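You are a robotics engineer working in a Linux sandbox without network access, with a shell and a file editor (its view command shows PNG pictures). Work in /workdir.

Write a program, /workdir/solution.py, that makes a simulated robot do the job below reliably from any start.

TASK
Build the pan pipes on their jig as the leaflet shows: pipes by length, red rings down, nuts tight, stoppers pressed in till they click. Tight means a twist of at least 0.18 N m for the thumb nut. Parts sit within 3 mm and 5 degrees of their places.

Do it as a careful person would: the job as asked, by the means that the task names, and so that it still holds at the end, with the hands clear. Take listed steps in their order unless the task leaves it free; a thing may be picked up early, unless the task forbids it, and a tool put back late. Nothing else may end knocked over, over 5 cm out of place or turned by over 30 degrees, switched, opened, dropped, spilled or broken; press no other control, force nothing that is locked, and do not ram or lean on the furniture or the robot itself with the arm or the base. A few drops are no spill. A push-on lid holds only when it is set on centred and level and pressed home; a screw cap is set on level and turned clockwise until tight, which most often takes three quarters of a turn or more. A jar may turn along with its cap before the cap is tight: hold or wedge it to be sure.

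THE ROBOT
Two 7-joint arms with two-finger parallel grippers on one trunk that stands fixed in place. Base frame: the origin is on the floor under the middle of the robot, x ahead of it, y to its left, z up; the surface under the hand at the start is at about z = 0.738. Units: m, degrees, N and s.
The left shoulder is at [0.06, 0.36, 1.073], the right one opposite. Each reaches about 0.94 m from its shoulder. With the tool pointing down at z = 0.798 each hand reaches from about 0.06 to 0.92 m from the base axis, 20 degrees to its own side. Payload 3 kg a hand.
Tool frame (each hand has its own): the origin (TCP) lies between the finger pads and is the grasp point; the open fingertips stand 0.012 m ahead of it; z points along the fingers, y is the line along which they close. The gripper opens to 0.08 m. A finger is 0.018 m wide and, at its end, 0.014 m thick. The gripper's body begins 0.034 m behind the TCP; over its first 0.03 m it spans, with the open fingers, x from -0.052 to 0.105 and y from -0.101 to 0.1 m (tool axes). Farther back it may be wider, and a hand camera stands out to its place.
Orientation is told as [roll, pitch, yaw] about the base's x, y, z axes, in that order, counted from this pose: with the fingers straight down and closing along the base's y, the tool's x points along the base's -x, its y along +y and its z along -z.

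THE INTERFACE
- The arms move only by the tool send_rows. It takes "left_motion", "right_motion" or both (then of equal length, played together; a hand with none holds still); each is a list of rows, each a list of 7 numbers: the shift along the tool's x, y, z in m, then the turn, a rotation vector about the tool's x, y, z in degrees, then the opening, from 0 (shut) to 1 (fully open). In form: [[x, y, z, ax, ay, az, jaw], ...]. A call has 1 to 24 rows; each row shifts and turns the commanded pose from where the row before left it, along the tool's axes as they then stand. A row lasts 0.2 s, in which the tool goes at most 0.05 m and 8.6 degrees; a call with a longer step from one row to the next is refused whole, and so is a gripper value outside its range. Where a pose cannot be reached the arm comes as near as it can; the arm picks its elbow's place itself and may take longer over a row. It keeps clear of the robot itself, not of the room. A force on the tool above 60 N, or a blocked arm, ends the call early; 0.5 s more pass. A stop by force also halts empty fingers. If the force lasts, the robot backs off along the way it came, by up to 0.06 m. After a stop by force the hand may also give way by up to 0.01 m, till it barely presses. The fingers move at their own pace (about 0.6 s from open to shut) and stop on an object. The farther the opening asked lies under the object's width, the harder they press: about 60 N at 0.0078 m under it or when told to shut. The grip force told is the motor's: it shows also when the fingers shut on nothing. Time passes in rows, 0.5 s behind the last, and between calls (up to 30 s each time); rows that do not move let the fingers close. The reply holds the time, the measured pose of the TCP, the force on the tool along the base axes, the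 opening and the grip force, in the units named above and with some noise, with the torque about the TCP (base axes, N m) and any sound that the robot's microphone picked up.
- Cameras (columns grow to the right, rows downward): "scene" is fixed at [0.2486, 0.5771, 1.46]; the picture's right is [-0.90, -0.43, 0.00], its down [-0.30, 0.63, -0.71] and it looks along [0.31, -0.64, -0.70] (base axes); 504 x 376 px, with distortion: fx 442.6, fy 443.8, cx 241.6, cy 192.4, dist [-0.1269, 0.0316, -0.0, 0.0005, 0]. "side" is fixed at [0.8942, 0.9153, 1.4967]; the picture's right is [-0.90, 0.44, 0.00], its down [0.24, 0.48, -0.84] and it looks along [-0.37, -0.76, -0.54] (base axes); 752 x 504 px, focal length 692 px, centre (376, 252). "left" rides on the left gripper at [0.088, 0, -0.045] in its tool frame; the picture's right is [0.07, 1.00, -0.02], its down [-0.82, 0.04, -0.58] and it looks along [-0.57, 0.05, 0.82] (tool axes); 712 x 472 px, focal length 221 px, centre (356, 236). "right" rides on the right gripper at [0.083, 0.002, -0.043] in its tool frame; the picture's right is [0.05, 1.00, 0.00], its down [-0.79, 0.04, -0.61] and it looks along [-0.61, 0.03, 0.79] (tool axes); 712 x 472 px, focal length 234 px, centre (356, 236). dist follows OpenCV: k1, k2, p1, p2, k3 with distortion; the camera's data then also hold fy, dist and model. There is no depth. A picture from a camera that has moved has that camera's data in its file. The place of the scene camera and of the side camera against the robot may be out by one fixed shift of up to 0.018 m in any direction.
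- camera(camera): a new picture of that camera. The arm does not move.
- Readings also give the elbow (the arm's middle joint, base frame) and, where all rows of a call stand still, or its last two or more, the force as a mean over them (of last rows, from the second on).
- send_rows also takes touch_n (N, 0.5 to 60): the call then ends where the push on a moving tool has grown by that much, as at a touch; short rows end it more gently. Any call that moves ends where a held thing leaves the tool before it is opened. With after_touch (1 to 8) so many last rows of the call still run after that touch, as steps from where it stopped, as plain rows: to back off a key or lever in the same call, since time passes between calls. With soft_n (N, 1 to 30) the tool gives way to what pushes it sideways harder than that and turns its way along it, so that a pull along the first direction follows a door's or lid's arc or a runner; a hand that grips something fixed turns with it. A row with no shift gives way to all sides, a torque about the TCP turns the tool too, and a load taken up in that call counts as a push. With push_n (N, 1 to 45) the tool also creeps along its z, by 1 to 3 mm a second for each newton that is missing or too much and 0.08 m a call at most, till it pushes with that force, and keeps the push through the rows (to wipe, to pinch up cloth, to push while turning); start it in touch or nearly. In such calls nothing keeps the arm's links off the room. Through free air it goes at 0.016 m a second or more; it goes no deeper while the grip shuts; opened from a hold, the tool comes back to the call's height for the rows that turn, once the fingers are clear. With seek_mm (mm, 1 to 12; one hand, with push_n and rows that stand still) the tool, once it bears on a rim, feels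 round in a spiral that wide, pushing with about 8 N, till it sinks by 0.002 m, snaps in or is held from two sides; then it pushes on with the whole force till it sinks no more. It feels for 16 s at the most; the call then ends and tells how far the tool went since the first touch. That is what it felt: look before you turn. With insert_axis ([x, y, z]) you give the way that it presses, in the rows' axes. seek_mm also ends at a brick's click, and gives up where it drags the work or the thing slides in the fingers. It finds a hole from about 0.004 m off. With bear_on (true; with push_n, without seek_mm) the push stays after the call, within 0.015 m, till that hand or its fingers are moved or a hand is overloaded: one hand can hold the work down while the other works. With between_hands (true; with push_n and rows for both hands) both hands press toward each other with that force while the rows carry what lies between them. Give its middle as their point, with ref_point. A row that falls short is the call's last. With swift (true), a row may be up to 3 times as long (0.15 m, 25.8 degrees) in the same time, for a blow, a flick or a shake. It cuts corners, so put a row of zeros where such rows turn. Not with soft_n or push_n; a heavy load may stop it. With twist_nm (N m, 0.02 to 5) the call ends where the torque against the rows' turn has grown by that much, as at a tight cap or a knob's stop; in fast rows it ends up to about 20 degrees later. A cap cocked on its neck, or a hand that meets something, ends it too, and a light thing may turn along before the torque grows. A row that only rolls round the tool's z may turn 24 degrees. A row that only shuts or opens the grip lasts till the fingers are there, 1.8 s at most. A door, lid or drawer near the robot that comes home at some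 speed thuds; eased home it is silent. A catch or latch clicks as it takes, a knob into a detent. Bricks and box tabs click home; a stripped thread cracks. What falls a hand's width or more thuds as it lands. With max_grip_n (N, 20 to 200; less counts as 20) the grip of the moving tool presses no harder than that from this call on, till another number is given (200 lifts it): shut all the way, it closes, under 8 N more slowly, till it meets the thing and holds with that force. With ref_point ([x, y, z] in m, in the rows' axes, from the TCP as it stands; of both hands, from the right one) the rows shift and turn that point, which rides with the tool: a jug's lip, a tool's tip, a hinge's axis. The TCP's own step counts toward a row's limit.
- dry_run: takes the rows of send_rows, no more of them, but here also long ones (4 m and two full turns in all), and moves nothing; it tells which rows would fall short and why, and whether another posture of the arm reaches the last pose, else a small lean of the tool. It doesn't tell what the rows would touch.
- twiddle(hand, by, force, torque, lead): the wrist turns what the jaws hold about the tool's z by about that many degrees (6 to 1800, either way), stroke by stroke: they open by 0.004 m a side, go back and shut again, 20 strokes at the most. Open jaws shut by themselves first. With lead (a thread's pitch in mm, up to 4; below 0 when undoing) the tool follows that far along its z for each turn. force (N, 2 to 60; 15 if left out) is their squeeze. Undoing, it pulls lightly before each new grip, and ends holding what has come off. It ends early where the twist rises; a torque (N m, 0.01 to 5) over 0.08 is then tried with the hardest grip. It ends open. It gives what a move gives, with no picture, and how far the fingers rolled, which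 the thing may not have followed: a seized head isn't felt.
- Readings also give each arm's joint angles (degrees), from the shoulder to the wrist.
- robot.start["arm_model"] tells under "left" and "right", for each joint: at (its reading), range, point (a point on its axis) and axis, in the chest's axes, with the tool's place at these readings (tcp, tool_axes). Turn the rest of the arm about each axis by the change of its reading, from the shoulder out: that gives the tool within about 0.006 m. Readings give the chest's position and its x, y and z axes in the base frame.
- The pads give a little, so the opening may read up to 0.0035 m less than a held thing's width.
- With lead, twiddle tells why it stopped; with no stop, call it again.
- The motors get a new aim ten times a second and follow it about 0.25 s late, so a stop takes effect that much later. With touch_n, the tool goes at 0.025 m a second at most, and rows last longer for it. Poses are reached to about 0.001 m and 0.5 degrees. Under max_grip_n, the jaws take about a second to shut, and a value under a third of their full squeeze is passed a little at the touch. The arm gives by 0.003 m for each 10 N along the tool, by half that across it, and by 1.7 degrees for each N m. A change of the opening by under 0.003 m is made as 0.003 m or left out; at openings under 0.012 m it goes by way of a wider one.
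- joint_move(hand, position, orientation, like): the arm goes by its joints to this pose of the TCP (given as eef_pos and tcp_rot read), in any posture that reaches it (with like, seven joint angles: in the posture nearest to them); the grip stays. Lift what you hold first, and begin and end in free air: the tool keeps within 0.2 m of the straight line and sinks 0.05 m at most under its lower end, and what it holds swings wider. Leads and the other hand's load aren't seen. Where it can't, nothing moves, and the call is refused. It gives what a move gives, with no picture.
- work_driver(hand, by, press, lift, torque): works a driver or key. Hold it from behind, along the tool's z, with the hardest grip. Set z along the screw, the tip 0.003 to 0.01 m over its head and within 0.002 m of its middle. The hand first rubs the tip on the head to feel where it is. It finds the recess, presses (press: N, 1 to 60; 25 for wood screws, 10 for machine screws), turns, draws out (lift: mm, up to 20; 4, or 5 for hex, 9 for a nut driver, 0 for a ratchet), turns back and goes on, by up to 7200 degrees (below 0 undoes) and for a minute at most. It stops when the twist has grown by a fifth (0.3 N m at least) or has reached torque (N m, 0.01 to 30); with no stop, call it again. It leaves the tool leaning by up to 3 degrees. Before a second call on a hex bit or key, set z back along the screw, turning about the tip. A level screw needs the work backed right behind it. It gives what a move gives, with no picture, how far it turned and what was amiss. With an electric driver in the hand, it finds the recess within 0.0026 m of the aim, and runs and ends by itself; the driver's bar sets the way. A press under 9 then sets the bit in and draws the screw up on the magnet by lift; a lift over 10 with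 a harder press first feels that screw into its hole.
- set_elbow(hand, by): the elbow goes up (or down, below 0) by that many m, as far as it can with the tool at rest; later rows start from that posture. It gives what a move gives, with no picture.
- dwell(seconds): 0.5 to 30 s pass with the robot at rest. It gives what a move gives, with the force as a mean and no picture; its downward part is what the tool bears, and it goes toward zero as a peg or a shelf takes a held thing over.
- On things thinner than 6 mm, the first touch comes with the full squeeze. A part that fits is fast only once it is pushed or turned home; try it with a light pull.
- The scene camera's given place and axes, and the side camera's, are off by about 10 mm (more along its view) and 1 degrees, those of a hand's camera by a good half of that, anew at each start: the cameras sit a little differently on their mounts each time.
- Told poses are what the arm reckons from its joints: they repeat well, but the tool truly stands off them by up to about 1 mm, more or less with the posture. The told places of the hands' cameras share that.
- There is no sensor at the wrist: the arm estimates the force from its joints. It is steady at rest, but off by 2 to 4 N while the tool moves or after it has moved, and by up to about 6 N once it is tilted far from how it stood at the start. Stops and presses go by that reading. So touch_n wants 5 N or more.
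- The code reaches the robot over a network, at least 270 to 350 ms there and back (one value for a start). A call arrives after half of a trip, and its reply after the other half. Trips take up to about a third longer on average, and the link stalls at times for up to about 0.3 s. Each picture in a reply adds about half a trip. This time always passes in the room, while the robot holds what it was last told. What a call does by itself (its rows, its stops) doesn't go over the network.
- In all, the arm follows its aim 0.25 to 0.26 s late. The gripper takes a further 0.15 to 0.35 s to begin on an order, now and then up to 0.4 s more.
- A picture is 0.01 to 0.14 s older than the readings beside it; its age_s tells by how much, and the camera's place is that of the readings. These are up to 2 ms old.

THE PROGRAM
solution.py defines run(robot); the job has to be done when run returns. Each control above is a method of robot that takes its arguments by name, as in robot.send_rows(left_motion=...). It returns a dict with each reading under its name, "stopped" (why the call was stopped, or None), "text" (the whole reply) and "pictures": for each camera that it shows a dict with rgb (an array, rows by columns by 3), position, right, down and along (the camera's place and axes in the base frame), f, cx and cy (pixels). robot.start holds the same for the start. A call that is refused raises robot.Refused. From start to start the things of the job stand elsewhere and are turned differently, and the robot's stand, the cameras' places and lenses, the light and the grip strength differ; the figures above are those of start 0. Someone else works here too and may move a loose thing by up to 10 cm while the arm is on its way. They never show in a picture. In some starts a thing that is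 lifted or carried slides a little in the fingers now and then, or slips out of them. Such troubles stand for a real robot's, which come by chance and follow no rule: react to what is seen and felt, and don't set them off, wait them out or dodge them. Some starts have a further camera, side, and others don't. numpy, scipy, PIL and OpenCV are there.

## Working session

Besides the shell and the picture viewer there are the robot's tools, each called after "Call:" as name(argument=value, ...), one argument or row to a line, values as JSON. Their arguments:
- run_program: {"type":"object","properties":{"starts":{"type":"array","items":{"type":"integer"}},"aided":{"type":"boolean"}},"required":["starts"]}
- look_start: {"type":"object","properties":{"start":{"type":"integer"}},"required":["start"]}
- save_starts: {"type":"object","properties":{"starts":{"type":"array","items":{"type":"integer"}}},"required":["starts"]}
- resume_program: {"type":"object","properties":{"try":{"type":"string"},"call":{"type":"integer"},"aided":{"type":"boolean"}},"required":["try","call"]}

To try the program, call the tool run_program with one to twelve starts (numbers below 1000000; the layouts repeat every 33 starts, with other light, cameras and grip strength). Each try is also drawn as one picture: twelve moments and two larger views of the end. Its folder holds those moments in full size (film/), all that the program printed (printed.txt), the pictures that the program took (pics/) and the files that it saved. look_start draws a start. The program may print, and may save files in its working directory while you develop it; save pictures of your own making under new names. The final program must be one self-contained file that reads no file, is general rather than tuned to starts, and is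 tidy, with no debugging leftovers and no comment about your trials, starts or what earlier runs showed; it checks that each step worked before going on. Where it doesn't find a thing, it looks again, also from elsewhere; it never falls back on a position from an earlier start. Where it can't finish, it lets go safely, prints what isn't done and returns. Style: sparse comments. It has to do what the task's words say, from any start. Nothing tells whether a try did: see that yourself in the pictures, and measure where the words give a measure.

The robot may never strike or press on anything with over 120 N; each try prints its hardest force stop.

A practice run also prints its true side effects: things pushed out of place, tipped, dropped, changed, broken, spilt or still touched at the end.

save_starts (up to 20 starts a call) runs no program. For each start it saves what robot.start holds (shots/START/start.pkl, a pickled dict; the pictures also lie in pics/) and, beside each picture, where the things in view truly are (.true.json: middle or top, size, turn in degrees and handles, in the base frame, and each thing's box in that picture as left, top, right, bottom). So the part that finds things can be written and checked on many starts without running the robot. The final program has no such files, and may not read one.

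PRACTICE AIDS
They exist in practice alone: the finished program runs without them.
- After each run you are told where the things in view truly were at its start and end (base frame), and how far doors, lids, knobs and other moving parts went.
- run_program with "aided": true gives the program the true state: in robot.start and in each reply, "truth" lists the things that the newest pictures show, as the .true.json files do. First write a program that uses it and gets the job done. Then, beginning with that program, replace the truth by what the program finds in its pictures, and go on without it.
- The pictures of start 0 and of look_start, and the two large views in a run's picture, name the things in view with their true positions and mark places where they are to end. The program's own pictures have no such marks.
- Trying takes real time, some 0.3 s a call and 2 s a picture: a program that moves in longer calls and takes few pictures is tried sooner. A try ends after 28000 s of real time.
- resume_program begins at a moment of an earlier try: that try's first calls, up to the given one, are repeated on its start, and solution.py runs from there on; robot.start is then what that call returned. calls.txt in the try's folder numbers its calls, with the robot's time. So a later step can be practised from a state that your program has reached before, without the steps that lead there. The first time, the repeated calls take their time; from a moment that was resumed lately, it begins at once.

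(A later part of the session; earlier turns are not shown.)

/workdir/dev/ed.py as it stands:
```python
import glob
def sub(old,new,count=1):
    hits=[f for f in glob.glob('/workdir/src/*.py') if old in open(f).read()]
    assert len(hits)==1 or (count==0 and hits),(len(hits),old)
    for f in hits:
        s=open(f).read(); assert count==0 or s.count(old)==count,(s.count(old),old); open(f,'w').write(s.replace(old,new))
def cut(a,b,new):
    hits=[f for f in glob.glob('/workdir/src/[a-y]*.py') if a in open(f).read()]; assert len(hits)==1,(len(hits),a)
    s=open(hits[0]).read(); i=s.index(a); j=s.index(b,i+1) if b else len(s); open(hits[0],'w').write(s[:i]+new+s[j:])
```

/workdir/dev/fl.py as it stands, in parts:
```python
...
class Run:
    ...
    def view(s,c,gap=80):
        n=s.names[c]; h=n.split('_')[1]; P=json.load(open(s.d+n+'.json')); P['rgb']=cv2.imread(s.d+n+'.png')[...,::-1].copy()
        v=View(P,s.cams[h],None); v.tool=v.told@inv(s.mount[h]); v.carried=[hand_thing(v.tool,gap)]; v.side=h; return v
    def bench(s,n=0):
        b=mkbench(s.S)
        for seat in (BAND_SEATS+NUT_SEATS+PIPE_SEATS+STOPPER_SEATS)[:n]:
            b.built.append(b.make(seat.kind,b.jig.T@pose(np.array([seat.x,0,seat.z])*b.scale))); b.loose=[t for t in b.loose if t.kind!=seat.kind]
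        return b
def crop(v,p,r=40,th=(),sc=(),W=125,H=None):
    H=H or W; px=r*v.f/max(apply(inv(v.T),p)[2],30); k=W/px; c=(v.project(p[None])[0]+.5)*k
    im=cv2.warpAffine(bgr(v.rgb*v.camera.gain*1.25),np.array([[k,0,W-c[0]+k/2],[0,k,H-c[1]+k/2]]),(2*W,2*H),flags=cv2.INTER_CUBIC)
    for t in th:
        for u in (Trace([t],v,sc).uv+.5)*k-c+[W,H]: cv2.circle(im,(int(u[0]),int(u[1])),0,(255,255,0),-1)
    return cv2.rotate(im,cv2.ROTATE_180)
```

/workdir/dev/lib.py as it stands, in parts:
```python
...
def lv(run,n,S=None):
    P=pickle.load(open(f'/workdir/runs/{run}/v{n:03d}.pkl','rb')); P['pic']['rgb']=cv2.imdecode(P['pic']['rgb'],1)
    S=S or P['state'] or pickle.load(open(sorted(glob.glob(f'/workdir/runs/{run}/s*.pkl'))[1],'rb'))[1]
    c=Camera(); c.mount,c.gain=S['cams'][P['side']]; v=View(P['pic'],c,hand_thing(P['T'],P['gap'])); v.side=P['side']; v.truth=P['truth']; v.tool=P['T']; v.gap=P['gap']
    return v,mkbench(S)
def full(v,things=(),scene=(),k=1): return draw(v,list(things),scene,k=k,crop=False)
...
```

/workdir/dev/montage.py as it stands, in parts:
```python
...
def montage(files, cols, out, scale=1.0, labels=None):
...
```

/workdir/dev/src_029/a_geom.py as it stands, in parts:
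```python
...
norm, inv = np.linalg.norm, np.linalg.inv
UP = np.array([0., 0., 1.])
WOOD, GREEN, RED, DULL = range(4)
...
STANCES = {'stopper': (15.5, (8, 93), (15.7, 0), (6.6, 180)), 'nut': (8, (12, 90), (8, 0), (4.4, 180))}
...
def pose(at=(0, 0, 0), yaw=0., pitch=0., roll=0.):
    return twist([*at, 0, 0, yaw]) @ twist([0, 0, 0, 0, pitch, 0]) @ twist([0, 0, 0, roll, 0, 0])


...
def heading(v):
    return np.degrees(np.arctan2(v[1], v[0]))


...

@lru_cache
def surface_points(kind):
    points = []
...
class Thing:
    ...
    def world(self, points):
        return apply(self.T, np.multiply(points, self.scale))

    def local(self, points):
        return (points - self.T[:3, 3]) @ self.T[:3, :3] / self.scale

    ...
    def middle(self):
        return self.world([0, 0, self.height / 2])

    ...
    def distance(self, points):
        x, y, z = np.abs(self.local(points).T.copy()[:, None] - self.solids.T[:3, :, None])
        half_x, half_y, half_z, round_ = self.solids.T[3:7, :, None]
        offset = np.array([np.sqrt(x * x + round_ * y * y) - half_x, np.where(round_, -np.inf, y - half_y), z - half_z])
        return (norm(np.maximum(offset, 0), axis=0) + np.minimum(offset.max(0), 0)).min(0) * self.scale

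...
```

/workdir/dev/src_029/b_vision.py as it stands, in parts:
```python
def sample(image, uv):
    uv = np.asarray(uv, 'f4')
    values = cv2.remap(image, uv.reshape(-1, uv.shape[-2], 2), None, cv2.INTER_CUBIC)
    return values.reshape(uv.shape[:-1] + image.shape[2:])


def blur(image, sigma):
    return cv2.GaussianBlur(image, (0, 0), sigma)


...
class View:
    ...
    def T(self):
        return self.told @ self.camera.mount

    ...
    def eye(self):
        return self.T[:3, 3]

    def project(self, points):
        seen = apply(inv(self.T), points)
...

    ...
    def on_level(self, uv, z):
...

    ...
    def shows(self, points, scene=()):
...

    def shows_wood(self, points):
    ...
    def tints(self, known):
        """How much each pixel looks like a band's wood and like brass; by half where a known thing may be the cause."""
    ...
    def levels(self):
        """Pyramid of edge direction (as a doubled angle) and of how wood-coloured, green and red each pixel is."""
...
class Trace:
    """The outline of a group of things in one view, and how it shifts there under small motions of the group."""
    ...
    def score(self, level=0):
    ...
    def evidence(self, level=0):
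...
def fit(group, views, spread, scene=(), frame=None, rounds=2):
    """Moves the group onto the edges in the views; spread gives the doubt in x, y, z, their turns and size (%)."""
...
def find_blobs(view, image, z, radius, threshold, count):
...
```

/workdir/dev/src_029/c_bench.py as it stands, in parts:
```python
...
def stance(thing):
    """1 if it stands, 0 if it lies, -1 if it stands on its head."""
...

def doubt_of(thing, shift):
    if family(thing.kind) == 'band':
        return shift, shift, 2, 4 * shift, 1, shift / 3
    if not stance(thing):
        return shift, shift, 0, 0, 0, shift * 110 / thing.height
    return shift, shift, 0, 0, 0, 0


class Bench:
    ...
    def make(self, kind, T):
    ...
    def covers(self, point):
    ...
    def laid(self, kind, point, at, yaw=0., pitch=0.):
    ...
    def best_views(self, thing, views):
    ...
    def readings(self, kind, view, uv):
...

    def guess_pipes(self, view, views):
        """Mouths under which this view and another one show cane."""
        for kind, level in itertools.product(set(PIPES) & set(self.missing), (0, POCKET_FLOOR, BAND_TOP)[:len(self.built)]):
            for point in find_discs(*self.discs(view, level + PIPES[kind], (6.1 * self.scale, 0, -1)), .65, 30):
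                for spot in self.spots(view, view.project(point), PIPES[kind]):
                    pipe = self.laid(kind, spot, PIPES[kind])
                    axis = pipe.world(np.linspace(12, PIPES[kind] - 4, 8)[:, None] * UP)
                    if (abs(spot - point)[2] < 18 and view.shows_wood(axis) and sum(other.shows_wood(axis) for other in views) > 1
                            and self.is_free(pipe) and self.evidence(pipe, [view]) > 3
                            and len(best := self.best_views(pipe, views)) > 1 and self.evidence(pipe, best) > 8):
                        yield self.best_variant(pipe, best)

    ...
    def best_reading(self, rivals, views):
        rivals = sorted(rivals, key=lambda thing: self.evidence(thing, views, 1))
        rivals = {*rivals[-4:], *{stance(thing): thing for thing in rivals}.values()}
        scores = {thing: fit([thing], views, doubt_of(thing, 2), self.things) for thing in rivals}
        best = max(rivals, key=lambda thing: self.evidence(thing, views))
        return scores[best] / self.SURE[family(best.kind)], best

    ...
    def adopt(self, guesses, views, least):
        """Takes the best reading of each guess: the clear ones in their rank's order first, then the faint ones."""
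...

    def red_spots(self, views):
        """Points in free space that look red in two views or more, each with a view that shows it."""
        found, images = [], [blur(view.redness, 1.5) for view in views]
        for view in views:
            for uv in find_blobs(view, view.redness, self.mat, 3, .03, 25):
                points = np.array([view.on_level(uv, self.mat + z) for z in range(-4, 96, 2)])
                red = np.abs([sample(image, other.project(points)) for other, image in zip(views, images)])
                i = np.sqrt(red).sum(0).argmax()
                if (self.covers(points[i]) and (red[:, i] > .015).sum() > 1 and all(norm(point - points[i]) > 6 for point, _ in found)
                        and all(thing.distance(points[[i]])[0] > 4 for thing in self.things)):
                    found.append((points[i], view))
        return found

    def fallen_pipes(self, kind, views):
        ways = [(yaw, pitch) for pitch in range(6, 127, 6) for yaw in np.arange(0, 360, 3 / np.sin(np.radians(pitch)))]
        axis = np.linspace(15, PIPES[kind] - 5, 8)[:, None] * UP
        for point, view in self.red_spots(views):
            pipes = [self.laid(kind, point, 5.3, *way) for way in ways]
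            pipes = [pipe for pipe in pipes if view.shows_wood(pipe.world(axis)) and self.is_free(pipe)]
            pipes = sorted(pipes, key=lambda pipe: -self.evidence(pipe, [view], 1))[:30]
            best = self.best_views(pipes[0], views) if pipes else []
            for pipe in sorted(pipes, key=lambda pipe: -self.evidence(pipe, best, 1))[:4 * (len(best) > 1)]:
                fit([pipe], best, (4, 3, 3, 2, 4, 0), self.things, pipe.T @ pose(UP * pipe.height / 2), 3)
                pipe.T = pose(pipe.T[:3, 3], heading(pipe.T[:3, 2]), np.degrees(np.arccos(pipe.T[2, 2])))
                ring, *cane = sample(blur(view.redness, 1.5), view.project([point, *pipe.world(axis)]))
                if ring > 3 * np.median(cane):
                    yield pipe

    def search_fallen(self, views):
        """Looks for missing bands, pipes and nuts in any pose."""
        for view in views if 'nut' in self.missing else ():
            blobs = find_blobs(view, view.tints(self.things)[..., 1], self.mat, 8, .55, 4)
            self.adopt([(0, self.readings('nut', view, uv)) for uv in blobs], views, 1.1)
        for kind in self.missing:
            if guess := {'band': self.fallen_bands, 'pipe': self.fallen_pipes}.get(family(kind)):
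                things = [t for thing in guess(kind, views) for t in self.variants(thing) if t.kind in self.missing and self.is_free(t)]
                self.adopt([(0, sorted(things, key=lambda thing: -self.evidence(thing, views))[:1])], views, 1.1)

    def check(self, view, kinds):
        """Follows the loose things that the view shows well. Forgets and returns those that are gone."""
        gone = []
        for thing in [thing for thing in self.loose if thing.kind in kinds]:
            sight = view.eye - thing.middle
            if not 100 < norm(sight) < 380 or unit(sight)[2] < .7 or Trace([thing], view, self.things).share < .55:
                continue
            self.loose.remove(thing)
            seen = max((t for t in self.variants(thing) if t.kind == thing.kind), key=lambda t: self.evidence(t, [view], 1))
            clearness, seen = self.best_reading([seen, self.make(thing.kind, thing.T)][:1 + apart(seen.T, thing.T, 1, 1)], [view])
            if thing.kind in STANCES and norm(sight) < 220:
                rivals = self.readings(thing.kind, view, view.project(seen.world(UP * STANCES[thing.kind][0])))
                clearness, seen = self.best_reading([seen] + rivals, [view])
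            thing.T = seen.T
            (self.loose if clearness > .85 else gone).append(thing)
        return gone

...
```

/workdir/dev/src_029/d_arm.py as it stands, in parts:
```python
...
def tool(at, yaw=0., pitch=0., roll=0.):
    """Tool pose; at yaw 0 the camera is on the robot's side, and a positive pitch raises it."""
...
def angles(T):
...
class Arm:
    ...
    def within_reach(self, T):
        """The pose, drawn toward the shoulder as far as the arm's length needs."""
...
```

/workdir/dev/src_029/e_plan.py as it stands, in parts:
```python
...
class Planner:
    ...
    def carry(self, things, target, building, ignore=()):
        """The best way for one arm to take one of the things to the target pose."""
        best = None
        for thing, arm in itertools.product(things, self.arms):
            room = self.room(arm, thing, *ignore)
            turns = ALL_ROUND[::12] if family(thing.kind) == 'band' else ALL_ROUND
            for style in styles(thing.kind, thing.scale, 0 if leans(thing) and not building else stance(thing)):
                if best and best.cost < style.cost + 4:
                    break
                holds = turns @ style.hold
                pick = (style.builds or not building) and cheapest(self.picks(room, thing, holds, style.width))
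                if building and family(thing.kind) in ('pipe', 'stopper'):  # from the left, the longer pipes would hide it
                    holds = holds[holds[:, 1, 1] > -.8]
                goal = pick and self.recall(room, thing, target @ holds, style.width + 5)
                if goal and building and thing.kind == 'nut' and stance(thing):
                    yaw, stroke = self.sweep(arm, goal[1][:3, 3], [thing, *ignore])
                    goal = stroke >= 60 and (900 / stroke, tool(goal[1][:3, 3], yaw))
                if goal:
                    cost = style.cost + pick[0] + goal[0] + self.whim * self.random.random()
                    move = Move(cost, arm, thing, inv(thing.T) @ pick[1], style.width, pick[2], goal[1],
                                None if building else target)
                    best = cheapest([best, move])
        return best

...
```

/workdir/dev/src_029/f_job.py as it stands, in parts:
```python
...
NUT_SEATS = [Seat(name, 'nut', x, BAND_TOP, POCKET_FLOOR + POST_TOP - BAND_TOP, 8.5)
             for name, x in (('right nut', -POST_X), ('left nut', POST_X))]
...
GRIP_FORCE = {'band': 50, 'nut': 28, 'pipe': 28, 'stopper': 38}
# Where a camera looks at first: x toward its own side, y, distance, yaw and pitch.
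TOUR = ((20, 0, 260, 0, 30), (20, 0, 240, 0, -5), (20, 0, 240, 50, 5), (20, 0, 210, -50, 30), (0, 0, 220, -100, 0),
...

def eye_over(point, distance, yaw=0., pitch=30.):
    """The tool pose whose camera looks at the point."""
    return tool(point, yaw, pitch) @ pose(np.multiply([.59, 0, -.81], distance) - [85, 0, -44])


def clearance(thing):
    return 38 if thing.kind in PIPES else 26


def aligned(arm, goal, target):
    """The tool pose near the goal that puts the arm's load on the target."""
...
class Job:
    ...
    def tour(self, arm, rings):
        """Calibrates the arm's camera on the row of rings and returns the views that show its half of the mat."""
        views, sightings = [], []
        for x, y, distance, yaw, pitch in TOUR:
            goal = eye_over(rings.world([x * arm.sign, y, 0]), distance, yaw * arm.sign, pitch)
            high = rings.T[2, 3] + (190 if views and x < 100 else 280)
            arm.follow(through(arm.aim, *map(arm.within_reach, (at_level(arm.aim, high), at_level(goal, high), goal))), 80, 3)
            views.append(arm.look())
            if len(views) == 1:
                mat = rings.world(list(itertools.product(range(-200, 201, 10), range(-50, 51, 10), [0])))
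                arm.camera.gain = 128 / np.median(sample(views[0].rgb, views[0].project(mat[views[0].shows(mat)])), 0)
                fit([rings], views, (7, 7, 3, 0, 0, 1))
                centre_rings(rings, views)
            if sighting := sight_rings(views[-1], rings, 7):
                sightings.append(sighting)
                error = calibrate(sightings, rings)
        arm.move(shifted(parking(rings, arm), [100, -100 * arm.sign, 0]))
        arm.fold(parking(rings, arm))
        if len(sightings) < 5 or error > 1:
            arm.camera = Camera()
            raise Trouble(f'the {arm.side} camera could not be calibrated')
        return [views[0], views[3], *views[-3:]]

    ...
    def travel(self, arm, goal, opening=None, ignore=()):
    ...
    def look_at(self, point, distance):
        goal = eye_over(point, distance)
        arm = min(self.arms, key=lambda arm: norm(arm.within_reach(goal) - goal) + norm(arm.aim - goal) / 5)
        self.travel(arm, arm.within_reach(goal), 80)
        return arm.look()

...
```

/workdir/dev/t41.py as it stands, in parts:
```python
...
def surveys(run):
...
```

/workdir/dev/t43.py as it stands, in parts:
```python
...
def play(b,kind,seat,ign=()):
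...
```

View /workdir/dev/m.png

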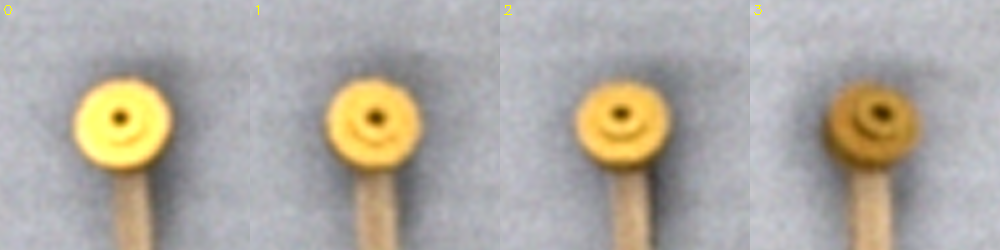

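```bash
cd /workdir/dev; cat > t69.py <<'E'
from fl import *
r=Run(sys.argv[1]); b=r.bench(); print(b.rings.T[:3,3],[(b.rings.local(t.middle).round().astype(int).tolist(),stance(t)) for t in b.loose if t.kind=='stopper'])
o=[]
for c in r.calls:
    if int(sys.argv[2])<=c<=int(sys.argv[3]):
        v=r.view(c); a=angles(v.tool); o.append('%d%s%s y%.0f p%.0f'%(c,v.side[0],str(b.rings.local(v.tool[:3,3]).round().astype(int).tolist()).replace(' ',''),a[0],a[1]))
print('; '.join(o))
E
OMP_NUM_THREADS=1 python3 t69.py 029_start28 780 1400
```

```text
cal 8 0.09
cal 8 0.1
missing []
[642.24  70.86 749.75] [([59, 22, 11], 1), ([38, -14, 11], 1), ([119, 35, 8], 0), ([-53, 32, 8], 0), ([-13, 113, 8], 0), ([-99, 8, 11], 1), ([200, -7, 8], 0), ([-196, 5, 8], 0)]
782r[-12,107,130] y63 p45; 786r[-13,107,43] y63 p45; 795r[38,-55,264] y84 p-48; 798r[24,-108,205] y84 p-48; 827r[-58,33,125] y6 p0; 830r[-59,33,37] y6 p0; 843r[-223,63,129] y-21 p45; 846r[-223,63,42] y-23 p45; 855r[15,-54,236] y83 p-48; 858r[1,-107,177] y83 p-48; 883l[203,-5,126] y86 p0; 886l[204,-5,38] y85 p0; 907r[-223,62,130] y-21 p50; 910r[-223,63,42] y-21 p50; 919r[-9,-55,223] y83 p-43; 922r[-22,-107,167] y83 p-43; 949r[-198,0,125] y104 p-0; 952r[-198,-1,37] y106 p-0; 968r[112,36,126] y56 p0; 971r[111,36,39] y58 p0; 987r[-222,62,130] y-22 p45; 990r[-224,62,42] y-23 p45; 999r[-17,-56,203] y69 p-48; 1002r[-44,-103,143] y69 p-48; 1030r[-199,-1,125] y106 p0; 1033r[-229,2,263] y0 p30; 1036r[-281,57,263] y0 p30; 1039r[-102,57,264] y0 p30; 1042r[-117,23,264] y0 p30; 1045r[-332,-1,264] y0 p30; 1051l[101,-53,264] y-0 p30; 1054l[106,54,264] y-0 p30; 1057l[221,-91,264] y-0 p30; 1060l[287,54,265] y-0 p30; 1063l[337,-106,265] y-0 p30; 1066l[149,-2,126] y-65 p0; 1069l[148,-1,39] y-67 p0; 1090r[-222,63,131] y-21 p45; 1093r[-222,63,44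] y-18 p45; 1102r[-53,-54,194] y84 p-48; 1105r[-67,-106,134] y83 p-48; 1129l[-1,-6,264] y-0 p30; 1132l[95,-54,265] y-0 p30; 1135l[-95,60,264] y-0 p30; 1138l[101,57,265] y-0 p30; 1145r[-232,2,266] y0 p30; 1151l[214,-90,265] y0 p30; 1154l[281,58,264] y0 p30; 1160r[-286,60,264] y0 p30; 1163r[-337,-1,264] y0 p30; 1169l[331,-102,265] y-0 p30; 1178l[93,-51,264] y-0 p30; 1181l[97,56,264] y-0 p30; 1184l[0,-1,264] y-0 p30; 1188l[-94,65,264] y-0 p30; 1191l[210,-89,264] y-0 p30; 1197r[-237,4,263] y0 p30; 1203l[277,56,264] y-0 p30; 1209r[-290,58,264] y-0 p30; 1215l[327,-104,264] y-0 p30; 1221r[-340,-4,264] y0 p30; 1230r[-328,-2,264] y-0 p30; 1233r[-276,79,263] y-0 p30; 1236r[-222,4,264] y-0 p30; 1239r[-96,79,264] y-0 p30; 1242r[-107,26,264] y-0 p30; 1249l[95,-52,265] y0 p30; 1252l[110,76,264] y0 p30; 1255l[221,-84,265] y0 p30; 1258l[291,76,265] y0 p30; 1261l[340,-84,265] y0 p30; 1264l[86,-49,265] y0 p30; 1267l[-9,2,266] y0 p30; 1270l[97,73,265] y0 p30; 1273l[-103,72,265] y0 p30; 1286r[-373,2,264] y0 p30; 1289r[-328,63,263] y0 p30; 1292r[-269,2,264] y0 p30; 1295r[-148,63,264] y-0 p30; 1298r[-152,17,264] y0 p30; 1304l[63,-38,266] y-0 p30; 1307l[60,60,265] y-0 p30; 1310l[177,-78,266] y-0 p30; 1313l[240,60,265] y-0 p30; 1317l[289,-100,266] y-0 p30; 1330r[-285,-1,263] y0 p30; 1333r[-226,49,264] y0 p30; 1336r[-186,12,264] y0 p30; 1339r[-46,49,264] y0 p30; 1342r[-80,38,264] y0 p30; 1348l[147,-70,264] y0 p30; 1351l[161,46,264] y0 p30; 1354l[273,-99,265] y0 p30; 1357l[341,45,265] y0 p30; 1360l[391,-110,265] y0 p30
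```

```bash
cd /workdir/dev; OMP_NUM_THREADS=1 python3 t69.py 029_start28 680 782; sed -n 725,745p ../runs/029_start28/calls.txt | tr '\n' ';'; cat > t70.py <<'E'
from fl import *
r=Run('029_start28'); b=r.bench(); p=b.rings.world([-198,0,8])
montage([crop(r.view(c),p,45) for c in (949,952,1030,1033)],4,'m.png')
E
OMP_NUM_THREADS=1 python3 t70.py
```

```text
[642.24  70.86 749.75] [([59, 22, 11], 1), ([38, -14, 11], 1), ([119, 35, 8], 0), ([-53, 32, 8], 0), ([-13, 113, 8], 0), ([-99, 8, 11], 1), ([200, -7, 8], 0), ([-196, 5, 8], 0)]
682r[-85,-110,125] y98 p-0; 689l[61,26,137] y38 p-0; 692l[62,27,48] y38 p-0; 701l[135,-117,312] y-7 p0; 704l[83,-103,254] y-7 p0; 721l[42,-13,135] y-7 p0; 724l[42,-13,47] y-7 p0; 740l[96,-52,264] y0 p30; 743l[102,58,264] y0 p30; 747l[-94,9,135] y-7 p-0; 750l[-95,8,48] y-7 p-0; 759l[68,-49,289] y83 p0; 762l[54,-102,231] y83 p0; 782r[-12,107,130] y63 p45
725 1439.4 s dry_run;726 1441.9 s send_rows;727 1442.3 s camera;728 1444.3 s send_rows;729 1445.5 s send_rows;730 1448.8 s send_rows;731 1450.6 s send_rows;732 1452.4 s send_rows;733 1452.8 s dry_run;734 1458.7 s send_rows;735 1460.2 s send_rows;736 1460.7 s camera;737 1461.3 s dry_run;738 1464.4 s send_rows;739 1464.7 s camera;740 1466.6 s send_rows;741 1467.8 s send_rows;742 1470.4 s send_rows;743 1472.4 s send_rows;744 1474.0 s send_rows;745 1476.0 s send_rows;
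```

View /workdir/dev/m.png

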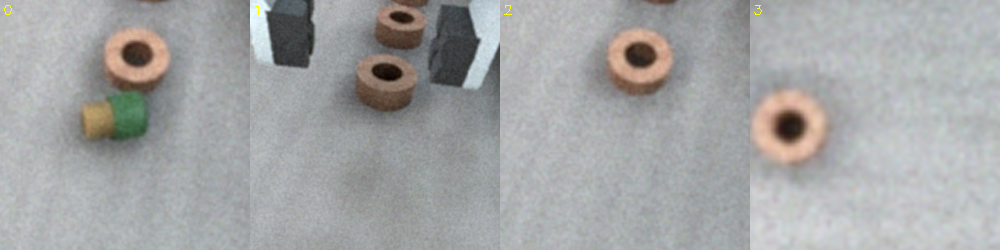

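```bash
cd /workdir/dev; cat > t70.py <<'E'
from fl import *
r=Run('029_start28'); b=r.bench()
for c in (949,952,968,971,987):
    v=r.view(c,30); print(c,[b.rings.local(v.on_level(uv,b.mat+8)).round().astype(int).tolist()[:2] for uv in find_blobs(v,v.levels[0][1][...,GREEN],b.mat,4,.25,8)])
montage([full(r.view(c)) for c in (949,952)],2,'m.png')
E
OMP_NUM_THREADS=1 python3 t70.py; ls ../runs/029_start28/film
```

```text
949 [[-193, -1], [118, 38], [-87, -364], [-75, -374], [-26, -424], [155, -4], [-62, -385], [-41, -409]]
952 [[-233, 126], [117, 39]]
968 [[116, 38], [147, -8]]
971 [[116, 38], [148, -10]]
987 [[-222, 58]]
00_0s.png
01_55s.png
02_138s.png
03_277s.png
04_426s.png
05_649s.png
06_898s.png
07_1109s.png
08_1369s.png
09_1874s.png
10_2307s.png
11_2712s.png
```

View /workdir/dev/m.png

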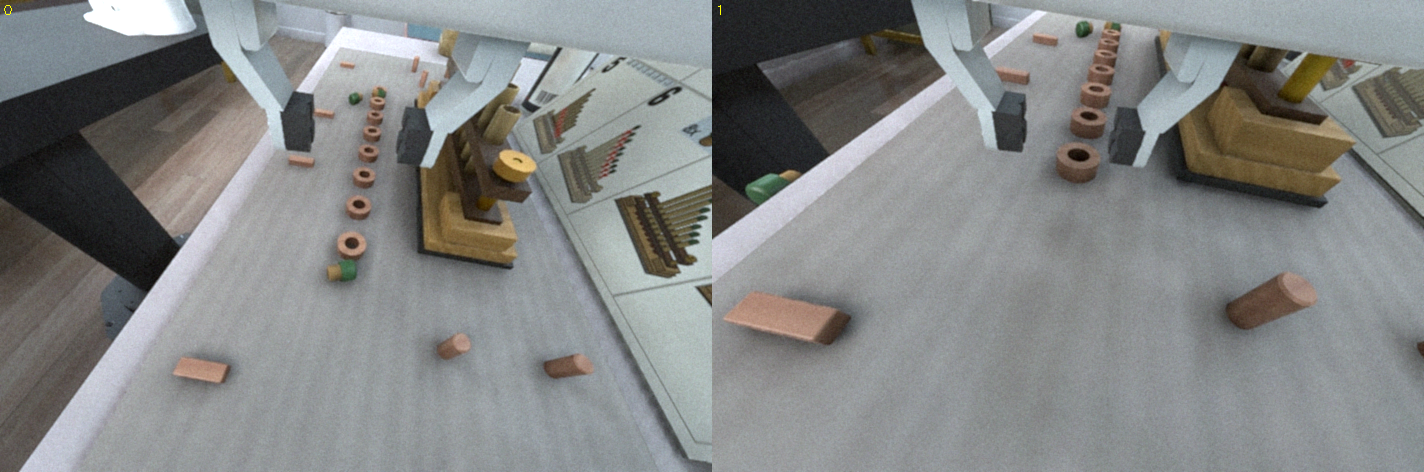

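```bash
cd /workdir/dev; cat > t71.py <<'E'
from fl import *
r=Run('029_start23'); b=r.bench(3); p=np.array([650,-315,750.])
V=[r.view(c) for c in r.calls[-10:]]
for v in V:
    im=v.tints(b.things)[...,1]; B=find_blobs(v,im,b.mat,8,.55,4)
    print(b.rings.local(v.eye).round(),'val %.2f'%sample(blur(im,1.5),v.project(p[None]))[0],v.shows(p[None],b.things),[b.rings.local(v.on_level(uv,b.mat+10)).round().astype(int).tolist()[:2] for uv in B])
# pipe 3
b=r.bench(); q=np.array([855,-349,821.]); print(b.rings.local(q))
t=b.make('pipe 3',pose([855,-349,b.mat]))
for c in r.calls[1:42]:
    v=r.view(c); T=Trace([t],v,b.things)
    if norm(v.eye-q)<480: print(c,'d%.0f share %.2f score %.2f ev %.1f'%(norm(v.eye-q),T.share,T.score(),T.evidence()),v.shows_wood(t.world(np.linspace(12,150,8)[:,None]*UP)),v.shows(t.world([[0,0,162.5]]),b.things),end=' | ')
montage([crop(r.view(c),q,130,[t],b.things,150) for c in (r.calls[6],r.calls[7],r.calls[8],545)],4,'m.png')
E
OMP_NUM_THREADS=1 python3 t71.py; OMP_NUM_THREADS=1 python3 t69.py 029_start23 50 300
```

```text
[-323.   54.  345.] val 0.80 [ True] [[-275, 50]]
[-292.  104.  345.] val 0.82 [ True] [[-275, 51]]
[-220.   44.  345.] val 0.86 [ True] [[-275, 50]]
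[-112.  104.  345.] val 0.91 [ True] [[-273, 52]]
[-100.   45.  345.] val 0.83 [ True] [[-274, 51]]
[ 13.  66. 345.] val 0.82 [ True] [[-272, 51]]
[ 88. 103. 345.] val 0.91 [ True] [[-271, 52]]
[213.   1. 357.] val 0.93 [ True] [[707, -100], [713, -72], [741, -108], [-270, 50]]
[261. 114. 357.] val 0.98 [ True] [[804, -198], [763, -199], [761, -199], [760, -199]]
[315. -30. 357.] val 0.94 [ True] [[698, -101], [720, -102], [718, -102], [717, -102]]
[-339.54 -146.05   80.91]
9 d415 share 0.00 score 0.00 ev 0.0 False [False] | 11 d474 share 0.13 score 0.34 ev 1.5 True [False] | 17 d385 share 0.00 score 0.00 ev 0.0 False [False] | 19 d279 share 0.00 score 0.00 ev 0.0 False [False] | 22 d373 share 0.60 score 0.66 ev 20.3 True [False] | 24 d345 share 0.58 score 0.59 ev 16.5 True [False] | 27 d351 share 0.64 score 0.62 ev 19.4 True [False] | 37 d396 share 0.00 score 0.00 ev 0.0 False [False] | 56 d424 share 0.00 score 0.00 ev 0.0 False [False] | 67 d448 share 0.06 score 0.21 ev 0.2 False [False] | 71 d357 share 0.56 score 0.62 ev 17.4 True [False] | 86 d376 share 0.41 score 0.53 ev 10.3 True [False] | 100 d333 share 0.39 score 0.60 ev 11.8 True [False] | 129 d231 share 0.00 score 0.00 ev 0.0 False [False] | 132 d262 share 0.00 score 0.00 ev 0.0 False [False] | 142 d262 share 0.00 score 0.00 ev 0.0 False [False] | 145 d264 share 0.00 score 0.00 ev 0.0 False [False] | 148 d253 share 0.00 score 0.00 ev 0.0 False [False] | 152 d233 share 0.00 score 0.00 ev 0.0 False [False] | 160 d229 share 0.00 score 0.00 ev 0.0 False [False] | 164 d271 share 0.00 score 0.00 ev 0.0 False [False] | 168 d266 share 0.00 score 0.00 ev 0.0 False [False] | 171 d272 share 0.00 score 0.00 ev 0.0 False [False] | 175 d283 share 0.46 score 0.61 ev 13.4 True [False] | 178 d268 share 0.30 score 0.40 ev 3.2 False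 [False] | 196 d376 share 0.40 score 0.54 ev 10.1 True [False] | [658.02 -33.4  739.56] [([-113, 33, 8], 0), ([-9, -17, 8], 0), ([92, 14, 11], 1), ([24, 0, 11], 1), ([-95, -14, 8], 0), ([137, -26, 8], 0), ([-161, 23, 11], 1), ([207, 33, 8], 0)]
50l[265,-31,284] y0 p30; 56r[-90,1,264] y-0 p30; 60r[21,24,264] y-0 p30; 63r[102,56,264] y-0 p30; 67r[-97,56,264] y-0 p30; 71r[-209,-9,264] y-0 p30; 78l[231,-64,274] y0 p30; 86r[-277,56,265] y-0 p30; 93l[285,60,274] y0 p30; 100r[-313,-2,265] y-0 p30; 107l[336,-94,274] y-0 p30; 115r[169,81,133] y99 p-0; 119r[169,81,43] y99 p-0; 129r[-69,-16,51] y99 p-0; 132r[0,-96,58] y99 p-0; 142r[0,-97,42] y98 p0; 145r[0,-97,74] y98 p0; 148r[-192,89,128] y109 p2; 152r[-190,88,41] y110 p2; 160r[-71,-17,51] y99 p-0; 164r[0,-97,108] y99 p-0; 168r[2,-98,76] y99 p-0; 171r[2,-97,105] y99 p-0; 175r[-256,15,125] y-21 p-0; 178r[-256,15,37] y-21 p-0; 196r[-277,55,265] y-0 p30; 199r[-209,-9,265] y-0 p30; 202r[-313,-3,265] y-0 p30; 205r[-97,56,265] y-0 p30; 208r[-270,49,127] y-6 p0; 212r[-269,50,129] y54 p-28; 215r[-282,56,265] y0 p30; 218r[-214,-8,266] y0 p30; 221r[-317,-1,265] y0 p30; 225r[-102,57,266] y0 p30; 228r[-269,50,128] y-6 p-0; 231r[-280,45,266] y-0 p30; 234r[-315,-1,266] y-0 p30; 237r[-213,-8,266] y-0 p30; 241r[-101,45,266] y-0 p30; 244r[-270,46,128] y-36 p-0; 247r[-268,51,130] y54 p-28; 259r[-271,88,264] y0 p30; 262r[-311,0,264] y0 p30; 265r[-203,-8,265] y0 p30; 268r[-90,88,264] y0 p30; 272r[-269,52,127] y9 p0; 276r[243,4,128] y24 p-20; 279r[243,4,40] y24 p-20; 295r[-214,69,126] y54 p-0; 299r[-214,69,38] y54 p-0
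```

View /workdir/dev/m.png

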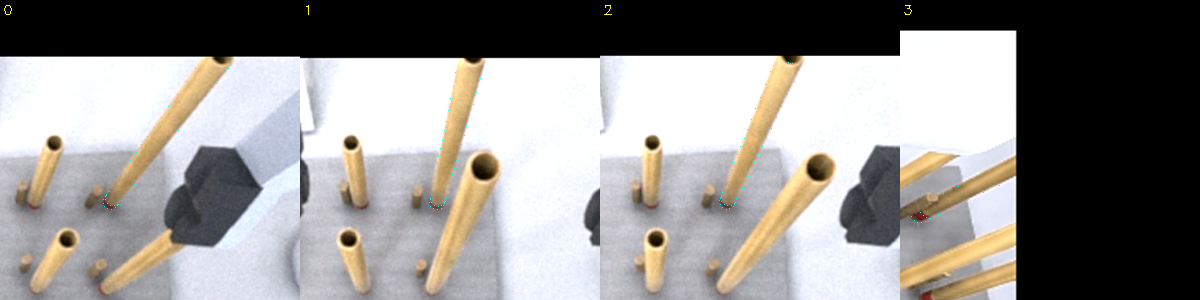

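```bash
cd /workdir/dev; grep -H "SKIP" ../runs/02[0-7]*/log.txt | grep "stopper'\|'nut'" | sed 's/.*runs.//; s/.log.txt//' | cut -c1-130; grep -H "no stopper is within\|no nut is within" ../runs/0[12]*/log.txt | sed 's/.*runs.//; s/.log.txt.*Trouble//' | uniq -c; sed -n 1,14p t43.py
```

```text
020_start18: 580.2 #244 SKIP fit the post band ['stopper']
023_start14:2288.4 #984 SKIP fit the pipe 7 ['stopper']
024_start0: 467.1 #194 SKIP fit the post band ['stopper']
024_start5: 296.2 #140 SKIP fit the plain band ['stopper']
      1 024_start13('no nut is within reach') 
      1 026_start13('no nut is within reach') 
      1 026_start18('no nut is within reach') 
      2 026_start19('no stopper is within reach') 
      2 027_start5('no nut is within reach') 
      2 028_start16('no stopper is within reach') 
# dry play of the recovery after a recorded survey: RUN:survey:kind
from t41 import *
import t8, t41
t41.VERB=0
def play(b,kind,seat,ign=()):
    A=[Arm(t8.R,'right'),Arm(t8.R,'left')]; P=Planner(b,A)
    for a in A: a.aim=parking(b.rings,a)
    for n in range(6):
        t0=time.time(); m=P.plan(kind,seat,*ign)
        if not m: print('  NONE %.0fs'%(time.time()-t0)); return
        loc=lambda T:(b.rings.local(T[:3,3]).round().tolist(),angles(T).round().tolist())
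        print('  %.0fs'%(time.time()-t0),m.arm.side,m.thing.kind,'c%.0f'%m.cost,loc(m.thing.T@m.hold),'w%.0f'%m.width,'->',loc(m.goal),'build' if m.rest is None else '')
        if m.rest is None: return
        m.thing.T=m.rest
```

```bash
cd /workdir/dev; python3 - <<'E'
from ed import *
sub('''def doubt_of(thing, shift):
''','''def tilt_of(thing):
    return np.degrees(np.arccos(np.clip(thing.T[2, 2], -1, 1)))


def askew(thing):
    """Whether a small thing is propped up by something, in none of its stances."""
    return thing.kind in STANCES and all(abs(tilt_of(thing) - tilt) > 7 for _, tilt in STANCES[thing.kind][1:])


def doubt_of(thing, shift):
    if askew(thing):
        return shift, shift, .7, *[3 + 2 * shift] * 3
''')
sub("np.degrees(np.arccos(pipe.T[2, 2]))","tilt_of(pipe)")
sub("best = max(rivals, key=lambda thing: self.evidence(thing, views))","best = max(rivals, key=lambda thing: self.evidence(thing, views) * (1 - .15 * askew(thing)))")
sub("*{stance(thing): thing for thing in rivals}.values()}","*{stance(thing): thing for thing in rivals if not askew(thing)}.values()}")
cut("    def red_spots(self, views):","    def fallen_pipes",'''    def coloured_spots(self, views, images, radius, threshold):
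        """Points in free space that have the images' colour in two views or more, each with a view that shows it."""
        found, blurred = [], [blur(image, radius / 2) for image in images]
        for view, image in zip(views, images):
            for uv in find_blobs(view, image, self.mat, radius, threshold, 25):
                points = np.array([view.on_level(uv, self.mat + z) for z in range(-4, 96, 2)])
                colour = np.abs([sample(smooth, other.project(points)) for other, smooth in zip(views, blurred)])
                i = np.sqrt(colour).sum(0).argmax()
                if (self.covers(points[i]) and (colour[:, i] > threshold / 2).sum() > 1
                        and all(norm(point - points[i]) > 2 * radius for point, _ in found)
                        and all(thing.distance(points[[i]])[0] > 4 for thing in self.things)
                        and (radius < 5 or view.shows(points[[i]], self.things)[0])):
                    found.append((points[i], view))
        return found

    def tumbled(self, kind, point, views):
        """The poses that fit best for a small thing whose bulk is about at the point."""
        things = [self.laid(kind, point, STANCES[kind][0], *way) for way in directions(range(15, 180, 15), 20)]
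        best = self.best_views(things[0], views)
        for thing in sorted(things, key=lambda thing: -self.evidence(thing, best, 1))[:8 * (len(best) > 1)]:
            fit([thing], best, (2, 2, 3, 12, 12, 12), self.things, rounds=3)
            yield thing

''')
sub("        ways = [(yaw, pitch) for pitch in range(6, 127, 6) for yaw in np.arange(0, 360, 3 / np.sin(np.radians(pitch)))]\n","")
sub("for point, view in self.red_spots(views):","for point, view in self.coloured_spots(views, [view.redness for view in views], 3, .03):")
sub("5.3, *way) for way in ways]","5.3, *way) for way in directions(range(6, 127, 6), 3)]")
sub('''@lru_cache
def surface_points''','''def directions(tilts, step):
    return [(yaw, tilt) for tilt in tilts for yaw in np.arange(0, 360, step / np.sin(np.radians(tilt)))]


@lru_cache
def surface_points''')
cut('''        """Looks for missing bands, pipes and nuts in any pose."""''',"        for kind in self.missing:\n            if guess",'''        """Looks for missing things in any pose."""
        for kind in set(STANCES) & set(self.missing):
            images = [view.tints(self.things)[..., 1] if kind == 'nut' else view.levels[0][1][..., GREEN] for view in views]
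            spots = self.coloured_spots(views, images, 7, .55 if kind == 'nut' else .25)
            self.adopt(((0, [*self.readings(kind, view, view.project(point)), *self.tumbled(kind, point, views)])
                        for point, view in spots[:6]), views, 1)
''')
sub("pick = (style.builds or not building) and","pick = (style.builds and not askew(thing) or not building) and")
sub('''def eye_over(point, distance, yaw=0., pitch=30.):
    """The tool pose whose camera looks at the point."""
    return tool(point, yaw, pitch) @ pose(np.multiply([.59, 0, -.81], distance) - [85, 0, -44])
''','''def eye_over(point, distance, yaw=0., pitch=30.):
    """The tool pose whose camera looks at the point."""
    return tool(point, yaw, pitch) @ pose(np.multiply([.59, 0, -.81], distance) - EYE)


def viewpoint(arm, goal):
    """The goal; a camera that has to stay short of it looks farther ahead."""
    short = (arm.within_reach(goal) - goal)[:3, 3] @ goal[:3, 0]
    return arm.within_reach(goal @ pose(EYE, pitch=-np.clip(short / 6, 0, 18)) @ pose(-EYE))
''')
sub("# Where a camera looks at first","EYE = np.array([85, 0, -44])\n# Where a camera looks at first")
sub("goal = eye_over(rings.world([x * arm.sign, y, 0]), distance, yaw * arm.sign, pitch)","goal = viewpoint(arm, eye_over(rings.world([x * arm.sign, y, 0]), distance, yaw * arm.sign, pitch))")
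sub("self.travel(arm, arm.within_reach(goal), 80)","self.travel(arm, viewpoint(arm, goal), 80)")
E
cat > t72.py <<'E'
from fl import *
from t43 import surveys
def rep(name,b,V,ims):
    m=b.missing; old=list(b.loose); t=time.time(); b.held=[b.make(k,np.eye(4)) for k in m if k not in STANCES]; b.search_fallen(V)
    new=[x for x in b.loose if x not in old]
    print(name,len(V),m,'%.0fs'%(time.time()-t),[(x.kind,b.rings.local(x.middle).round().tolist(),'tilt %.0f dir %.0f'%(tilt_of(x),heading((inv(b.rings.T)@x.T)[:3,2])),'%.2f'%b.best_reading([b.make(x.kind,x.T)],V[:1])[0] if 0 else '') for x in new],flush=True)
    for x in new: ims.append(crop(min(V,key=lambda v:norm(v.eye-x.middle)),x.middle,30,[x],b.things,100))
    return new
ims=[]
r=Run('029_start23')
for calls in ((196,199,202,205),(259,262,265,268),r.calls[-10:]):
    b=r.bench(2); b.loose=[t for t in b.loose if t.kind!='nut' or t.middle[1]>0]
    if len(calls)>4: b=r.bench(3)
    for x in rep('23',b,[r.view(c) for c in calls],ims):
        for c in (208,212,228,244,247):
            g=b.check(r.view(c,36),['nut']); print('   ',c,len(g),b.rings.local(x.middle).round(1),'tilt %.0f dir %.0f'%(tilt_of(x),heading((inv(b.rings.T)@x.T)[:3,2])),end='')
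        print()
for run in ('020_start18','023_start14','024_start0','024_start5','026_start19'):
    G=[g for g in surveys(run) if len(g)>3 and 'stopper' in lv(run,g[-1])[1].missing][-1:]
    for g in G: rep(run,lv(run,g[-1])[1],[lv(run,n)[0] for n in g],ims)
montage(ims,6,'m.png')
E
OMP_NUM_THREADS=1 python3 t72.py
```

```text
23 4 ['nut', 'pipe 3'] 2s [('nut', [-275.0, 51.0, 8.0], 'tilt 32 dir -105', '')]
    208 0 [-275.3   51.5    5.5] tilt 23 dir -90    212 0 [-273.5   50.     4.8] tilt 24 dir -90    228 0 [-275.7   50.     2.8] tilt 22 dir -88    244 0 [-277.    50.3    1.4] tilt 19 dir -79    247 0 [-272.5   48.8    3. ] tilt 22 dir -89
23 4 ['nut', 'pipe 3'] 2s [('nut', [-276.0, 50.0, 9.0], 'tilt 158 dir 88', '')]
    208 0 [-275.4   49.4    7.8] tilt 156 dir 91    212 0 [-273.4   48.6    7.7] tilt 157 dir 91    228 0 [-275.8   48.5    6.4] tilt 157 dir 89    244 0 [-276.6   48.9    5.8] tilt 156 dir 90    247 0 [-272.6   47.6    6.5] tilt 157 dir 93
23 10 ['nut', 'pipe 3'] 2s [('nut', [-275.0, 50.0, 10.0], 'tilt 158 dir 83', '')]
    208 0 [-275.4   49.5    8.1] tilt 156 dir 92    212 0 [-273.5   48.7    7.9] tilt 157 dir 90    228 0 [-275.8   48.6    6.5] tilt 157 dir 90    244 0 [-276.6   48.9    5.9] tilt 156 dir 90    247 0 [-272.6   47.7    6.5] tilt 157 dir 94
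020_start18 10 ['stopper'] 0s []
023_start14 10 ['stopper'] 2s []
024_start5 10 ['stopper'] 2s [('stopper', [105.0, 18.0, 7.0], 'tilt 91 dir 82', '')]
026_start19 10 ['stopper'] 1s []
```

View /workdir/dev/m.png

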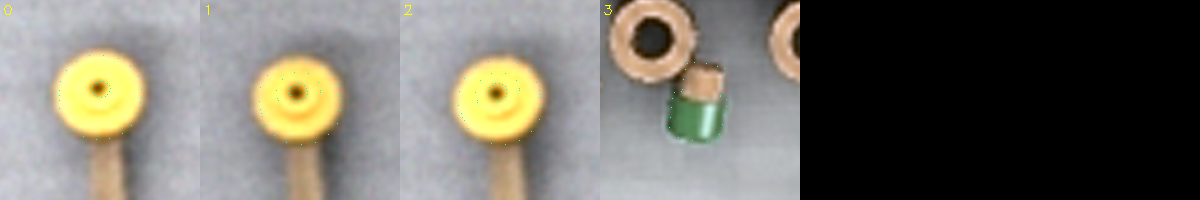

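```bash
cd /workdir/dev; python3 - <<'E'
from ed import *
sub("return shift, shift, .7, *[3 + 2 * shift] * 3","return shift, shift, 0, *[3 + 2 * shift] * 3")
sub("*{stance(thing): thing for thing in rivals if not askew(thing)}.values()}","*{(stance(thing), askew(thing)): thing for thing in rivals}.values()}")
sub('''                rivals = self.readings(thing.kind, view, view.project(seen.world(UP * STANCES[thing.kind][0])))
                clearness, seen = self.best_reading([seen] + rivals, [view])
''','''                rivals = self.readings(thing.kind, view, view.project(seen.world(UP * STANCES[thing.kind][0])))
                clearness, seen = self.best_reading([seen] + [self.flipped(seen)] * askew(seen) + rivals, [view])
''')
sub('''    def guess_pipes(self''','''    def flipped(self, thing):
        return self.make(thing.kind, thing.T @ pose(UP * 2 * STANCES[thing.kind][0] * self.scale, pitch=180))

    def guess_pipes(self''')
sub('''            fit([thing], best, (2, 2, 3, 12, 12, 12), self.things, rounds=3)
            yield thing
''','''            fit([thing], best, (2, 2, 3, 12, 12, 12), self.things, rounds=3)
            yield from (thing, self.flipped(thing))
''')
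E
cat > t73.py <<'E'
from fl import *
from t43 import play,surveys
r=Run('029_start23')
b=r.bench(2); b.loose=[t for t in b.loose if t.kind!='nut' or t.middle[1]>0]; b.loose.append(b.make('pipe 3',pose([855,-349,b.mat])))
b.search_fallen([r.view(c) for c in (196,199,202,205)]); x=b.loose[-1]; print(b.rings.local(x.middle).round(1),tilt_of(x))
for c in (208,212): b.check(r.view(c,36),['nut']); print(b.rings.local(x.middle).round(1),tilt_of(x))
b.loose=[t for t in b.loose if t.kind!='nut' or t is x]
for s in NUT_SEATS:
    T=x.T; play(b,'nut',pose(b.jig.world([s.x,0,s.z]),heading(b.jig.T[:3,0])),b.built[1:2]); x.T=T
for run in ('020_start18','023_start14','026_start19'):
    g=[g for g in surveys(run) if len(g)>3 and 'stopper' in lv(run,g[-1])[1].missing][-1]; b=lv(run,g[-1])[1]; V=[lv(run,n)[0] for n in g]
    print(run,g[-1],[b.rings.local(p).round().tolist() for p,v in b.coloured_spots(V,[v.levels[0][1][...,GREEN] for v in V],7,.25)],[b.rings.local(t.middle).round().astype(int).tolist()[:2] for t in b.loose if t.kind=='stopper'])
E
OMP_NUM_THREADS=1 python3 t73.py
```

```text
[-274.7   51.3    8. ] 31.69398062322315
[-274.9   51.2   11.3] 155.29195774071985
[-275.4   51.    11.3] 156.15301200825593
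  1s right nut c9 ([-275.0, 44.0, 19.0], [11.0, -4.0, -1.0]) w25 -> ([10.0, 65.0, 29.0], [99.0, 52.0, 0.0]) 
  0s right nut c21 ([-9.0, 65.0, 16.0], [-81.0, 45.0, -0.0]) w25 -> ([-134.0, -99.0, 92.0], [54.0, -45.0, 0.0]) build
  1s right nut c9 ([-275.0, 44.0, 19.0], [11.0, -4.0, -1.0]) w25 -> ([10.0, 65.0, 29.0], [99.0, 52.0, 0.0]) 
  0s right nut c21 ([-9.0, 65.0, 16.0], [-81.0, 45.0, -0.0]) w25 -> ([127.0, -99.0, 92.0], [54.0, -45.0, 0.0]) build
020_start18 57 [] [[-198, 132], [63, 141], [-147, -31], [-19, -46], [95, -5], [189, 19], [-49, -7]]
023_start14 191 [[56.0, 52.0, 12.0]] [[266, 17], [-50, 56], [-200, 38], [109, 85], [-147, 40], [-90, 17], [-3, 62]]
026_start19 158 [] [[-223, 29]]
```

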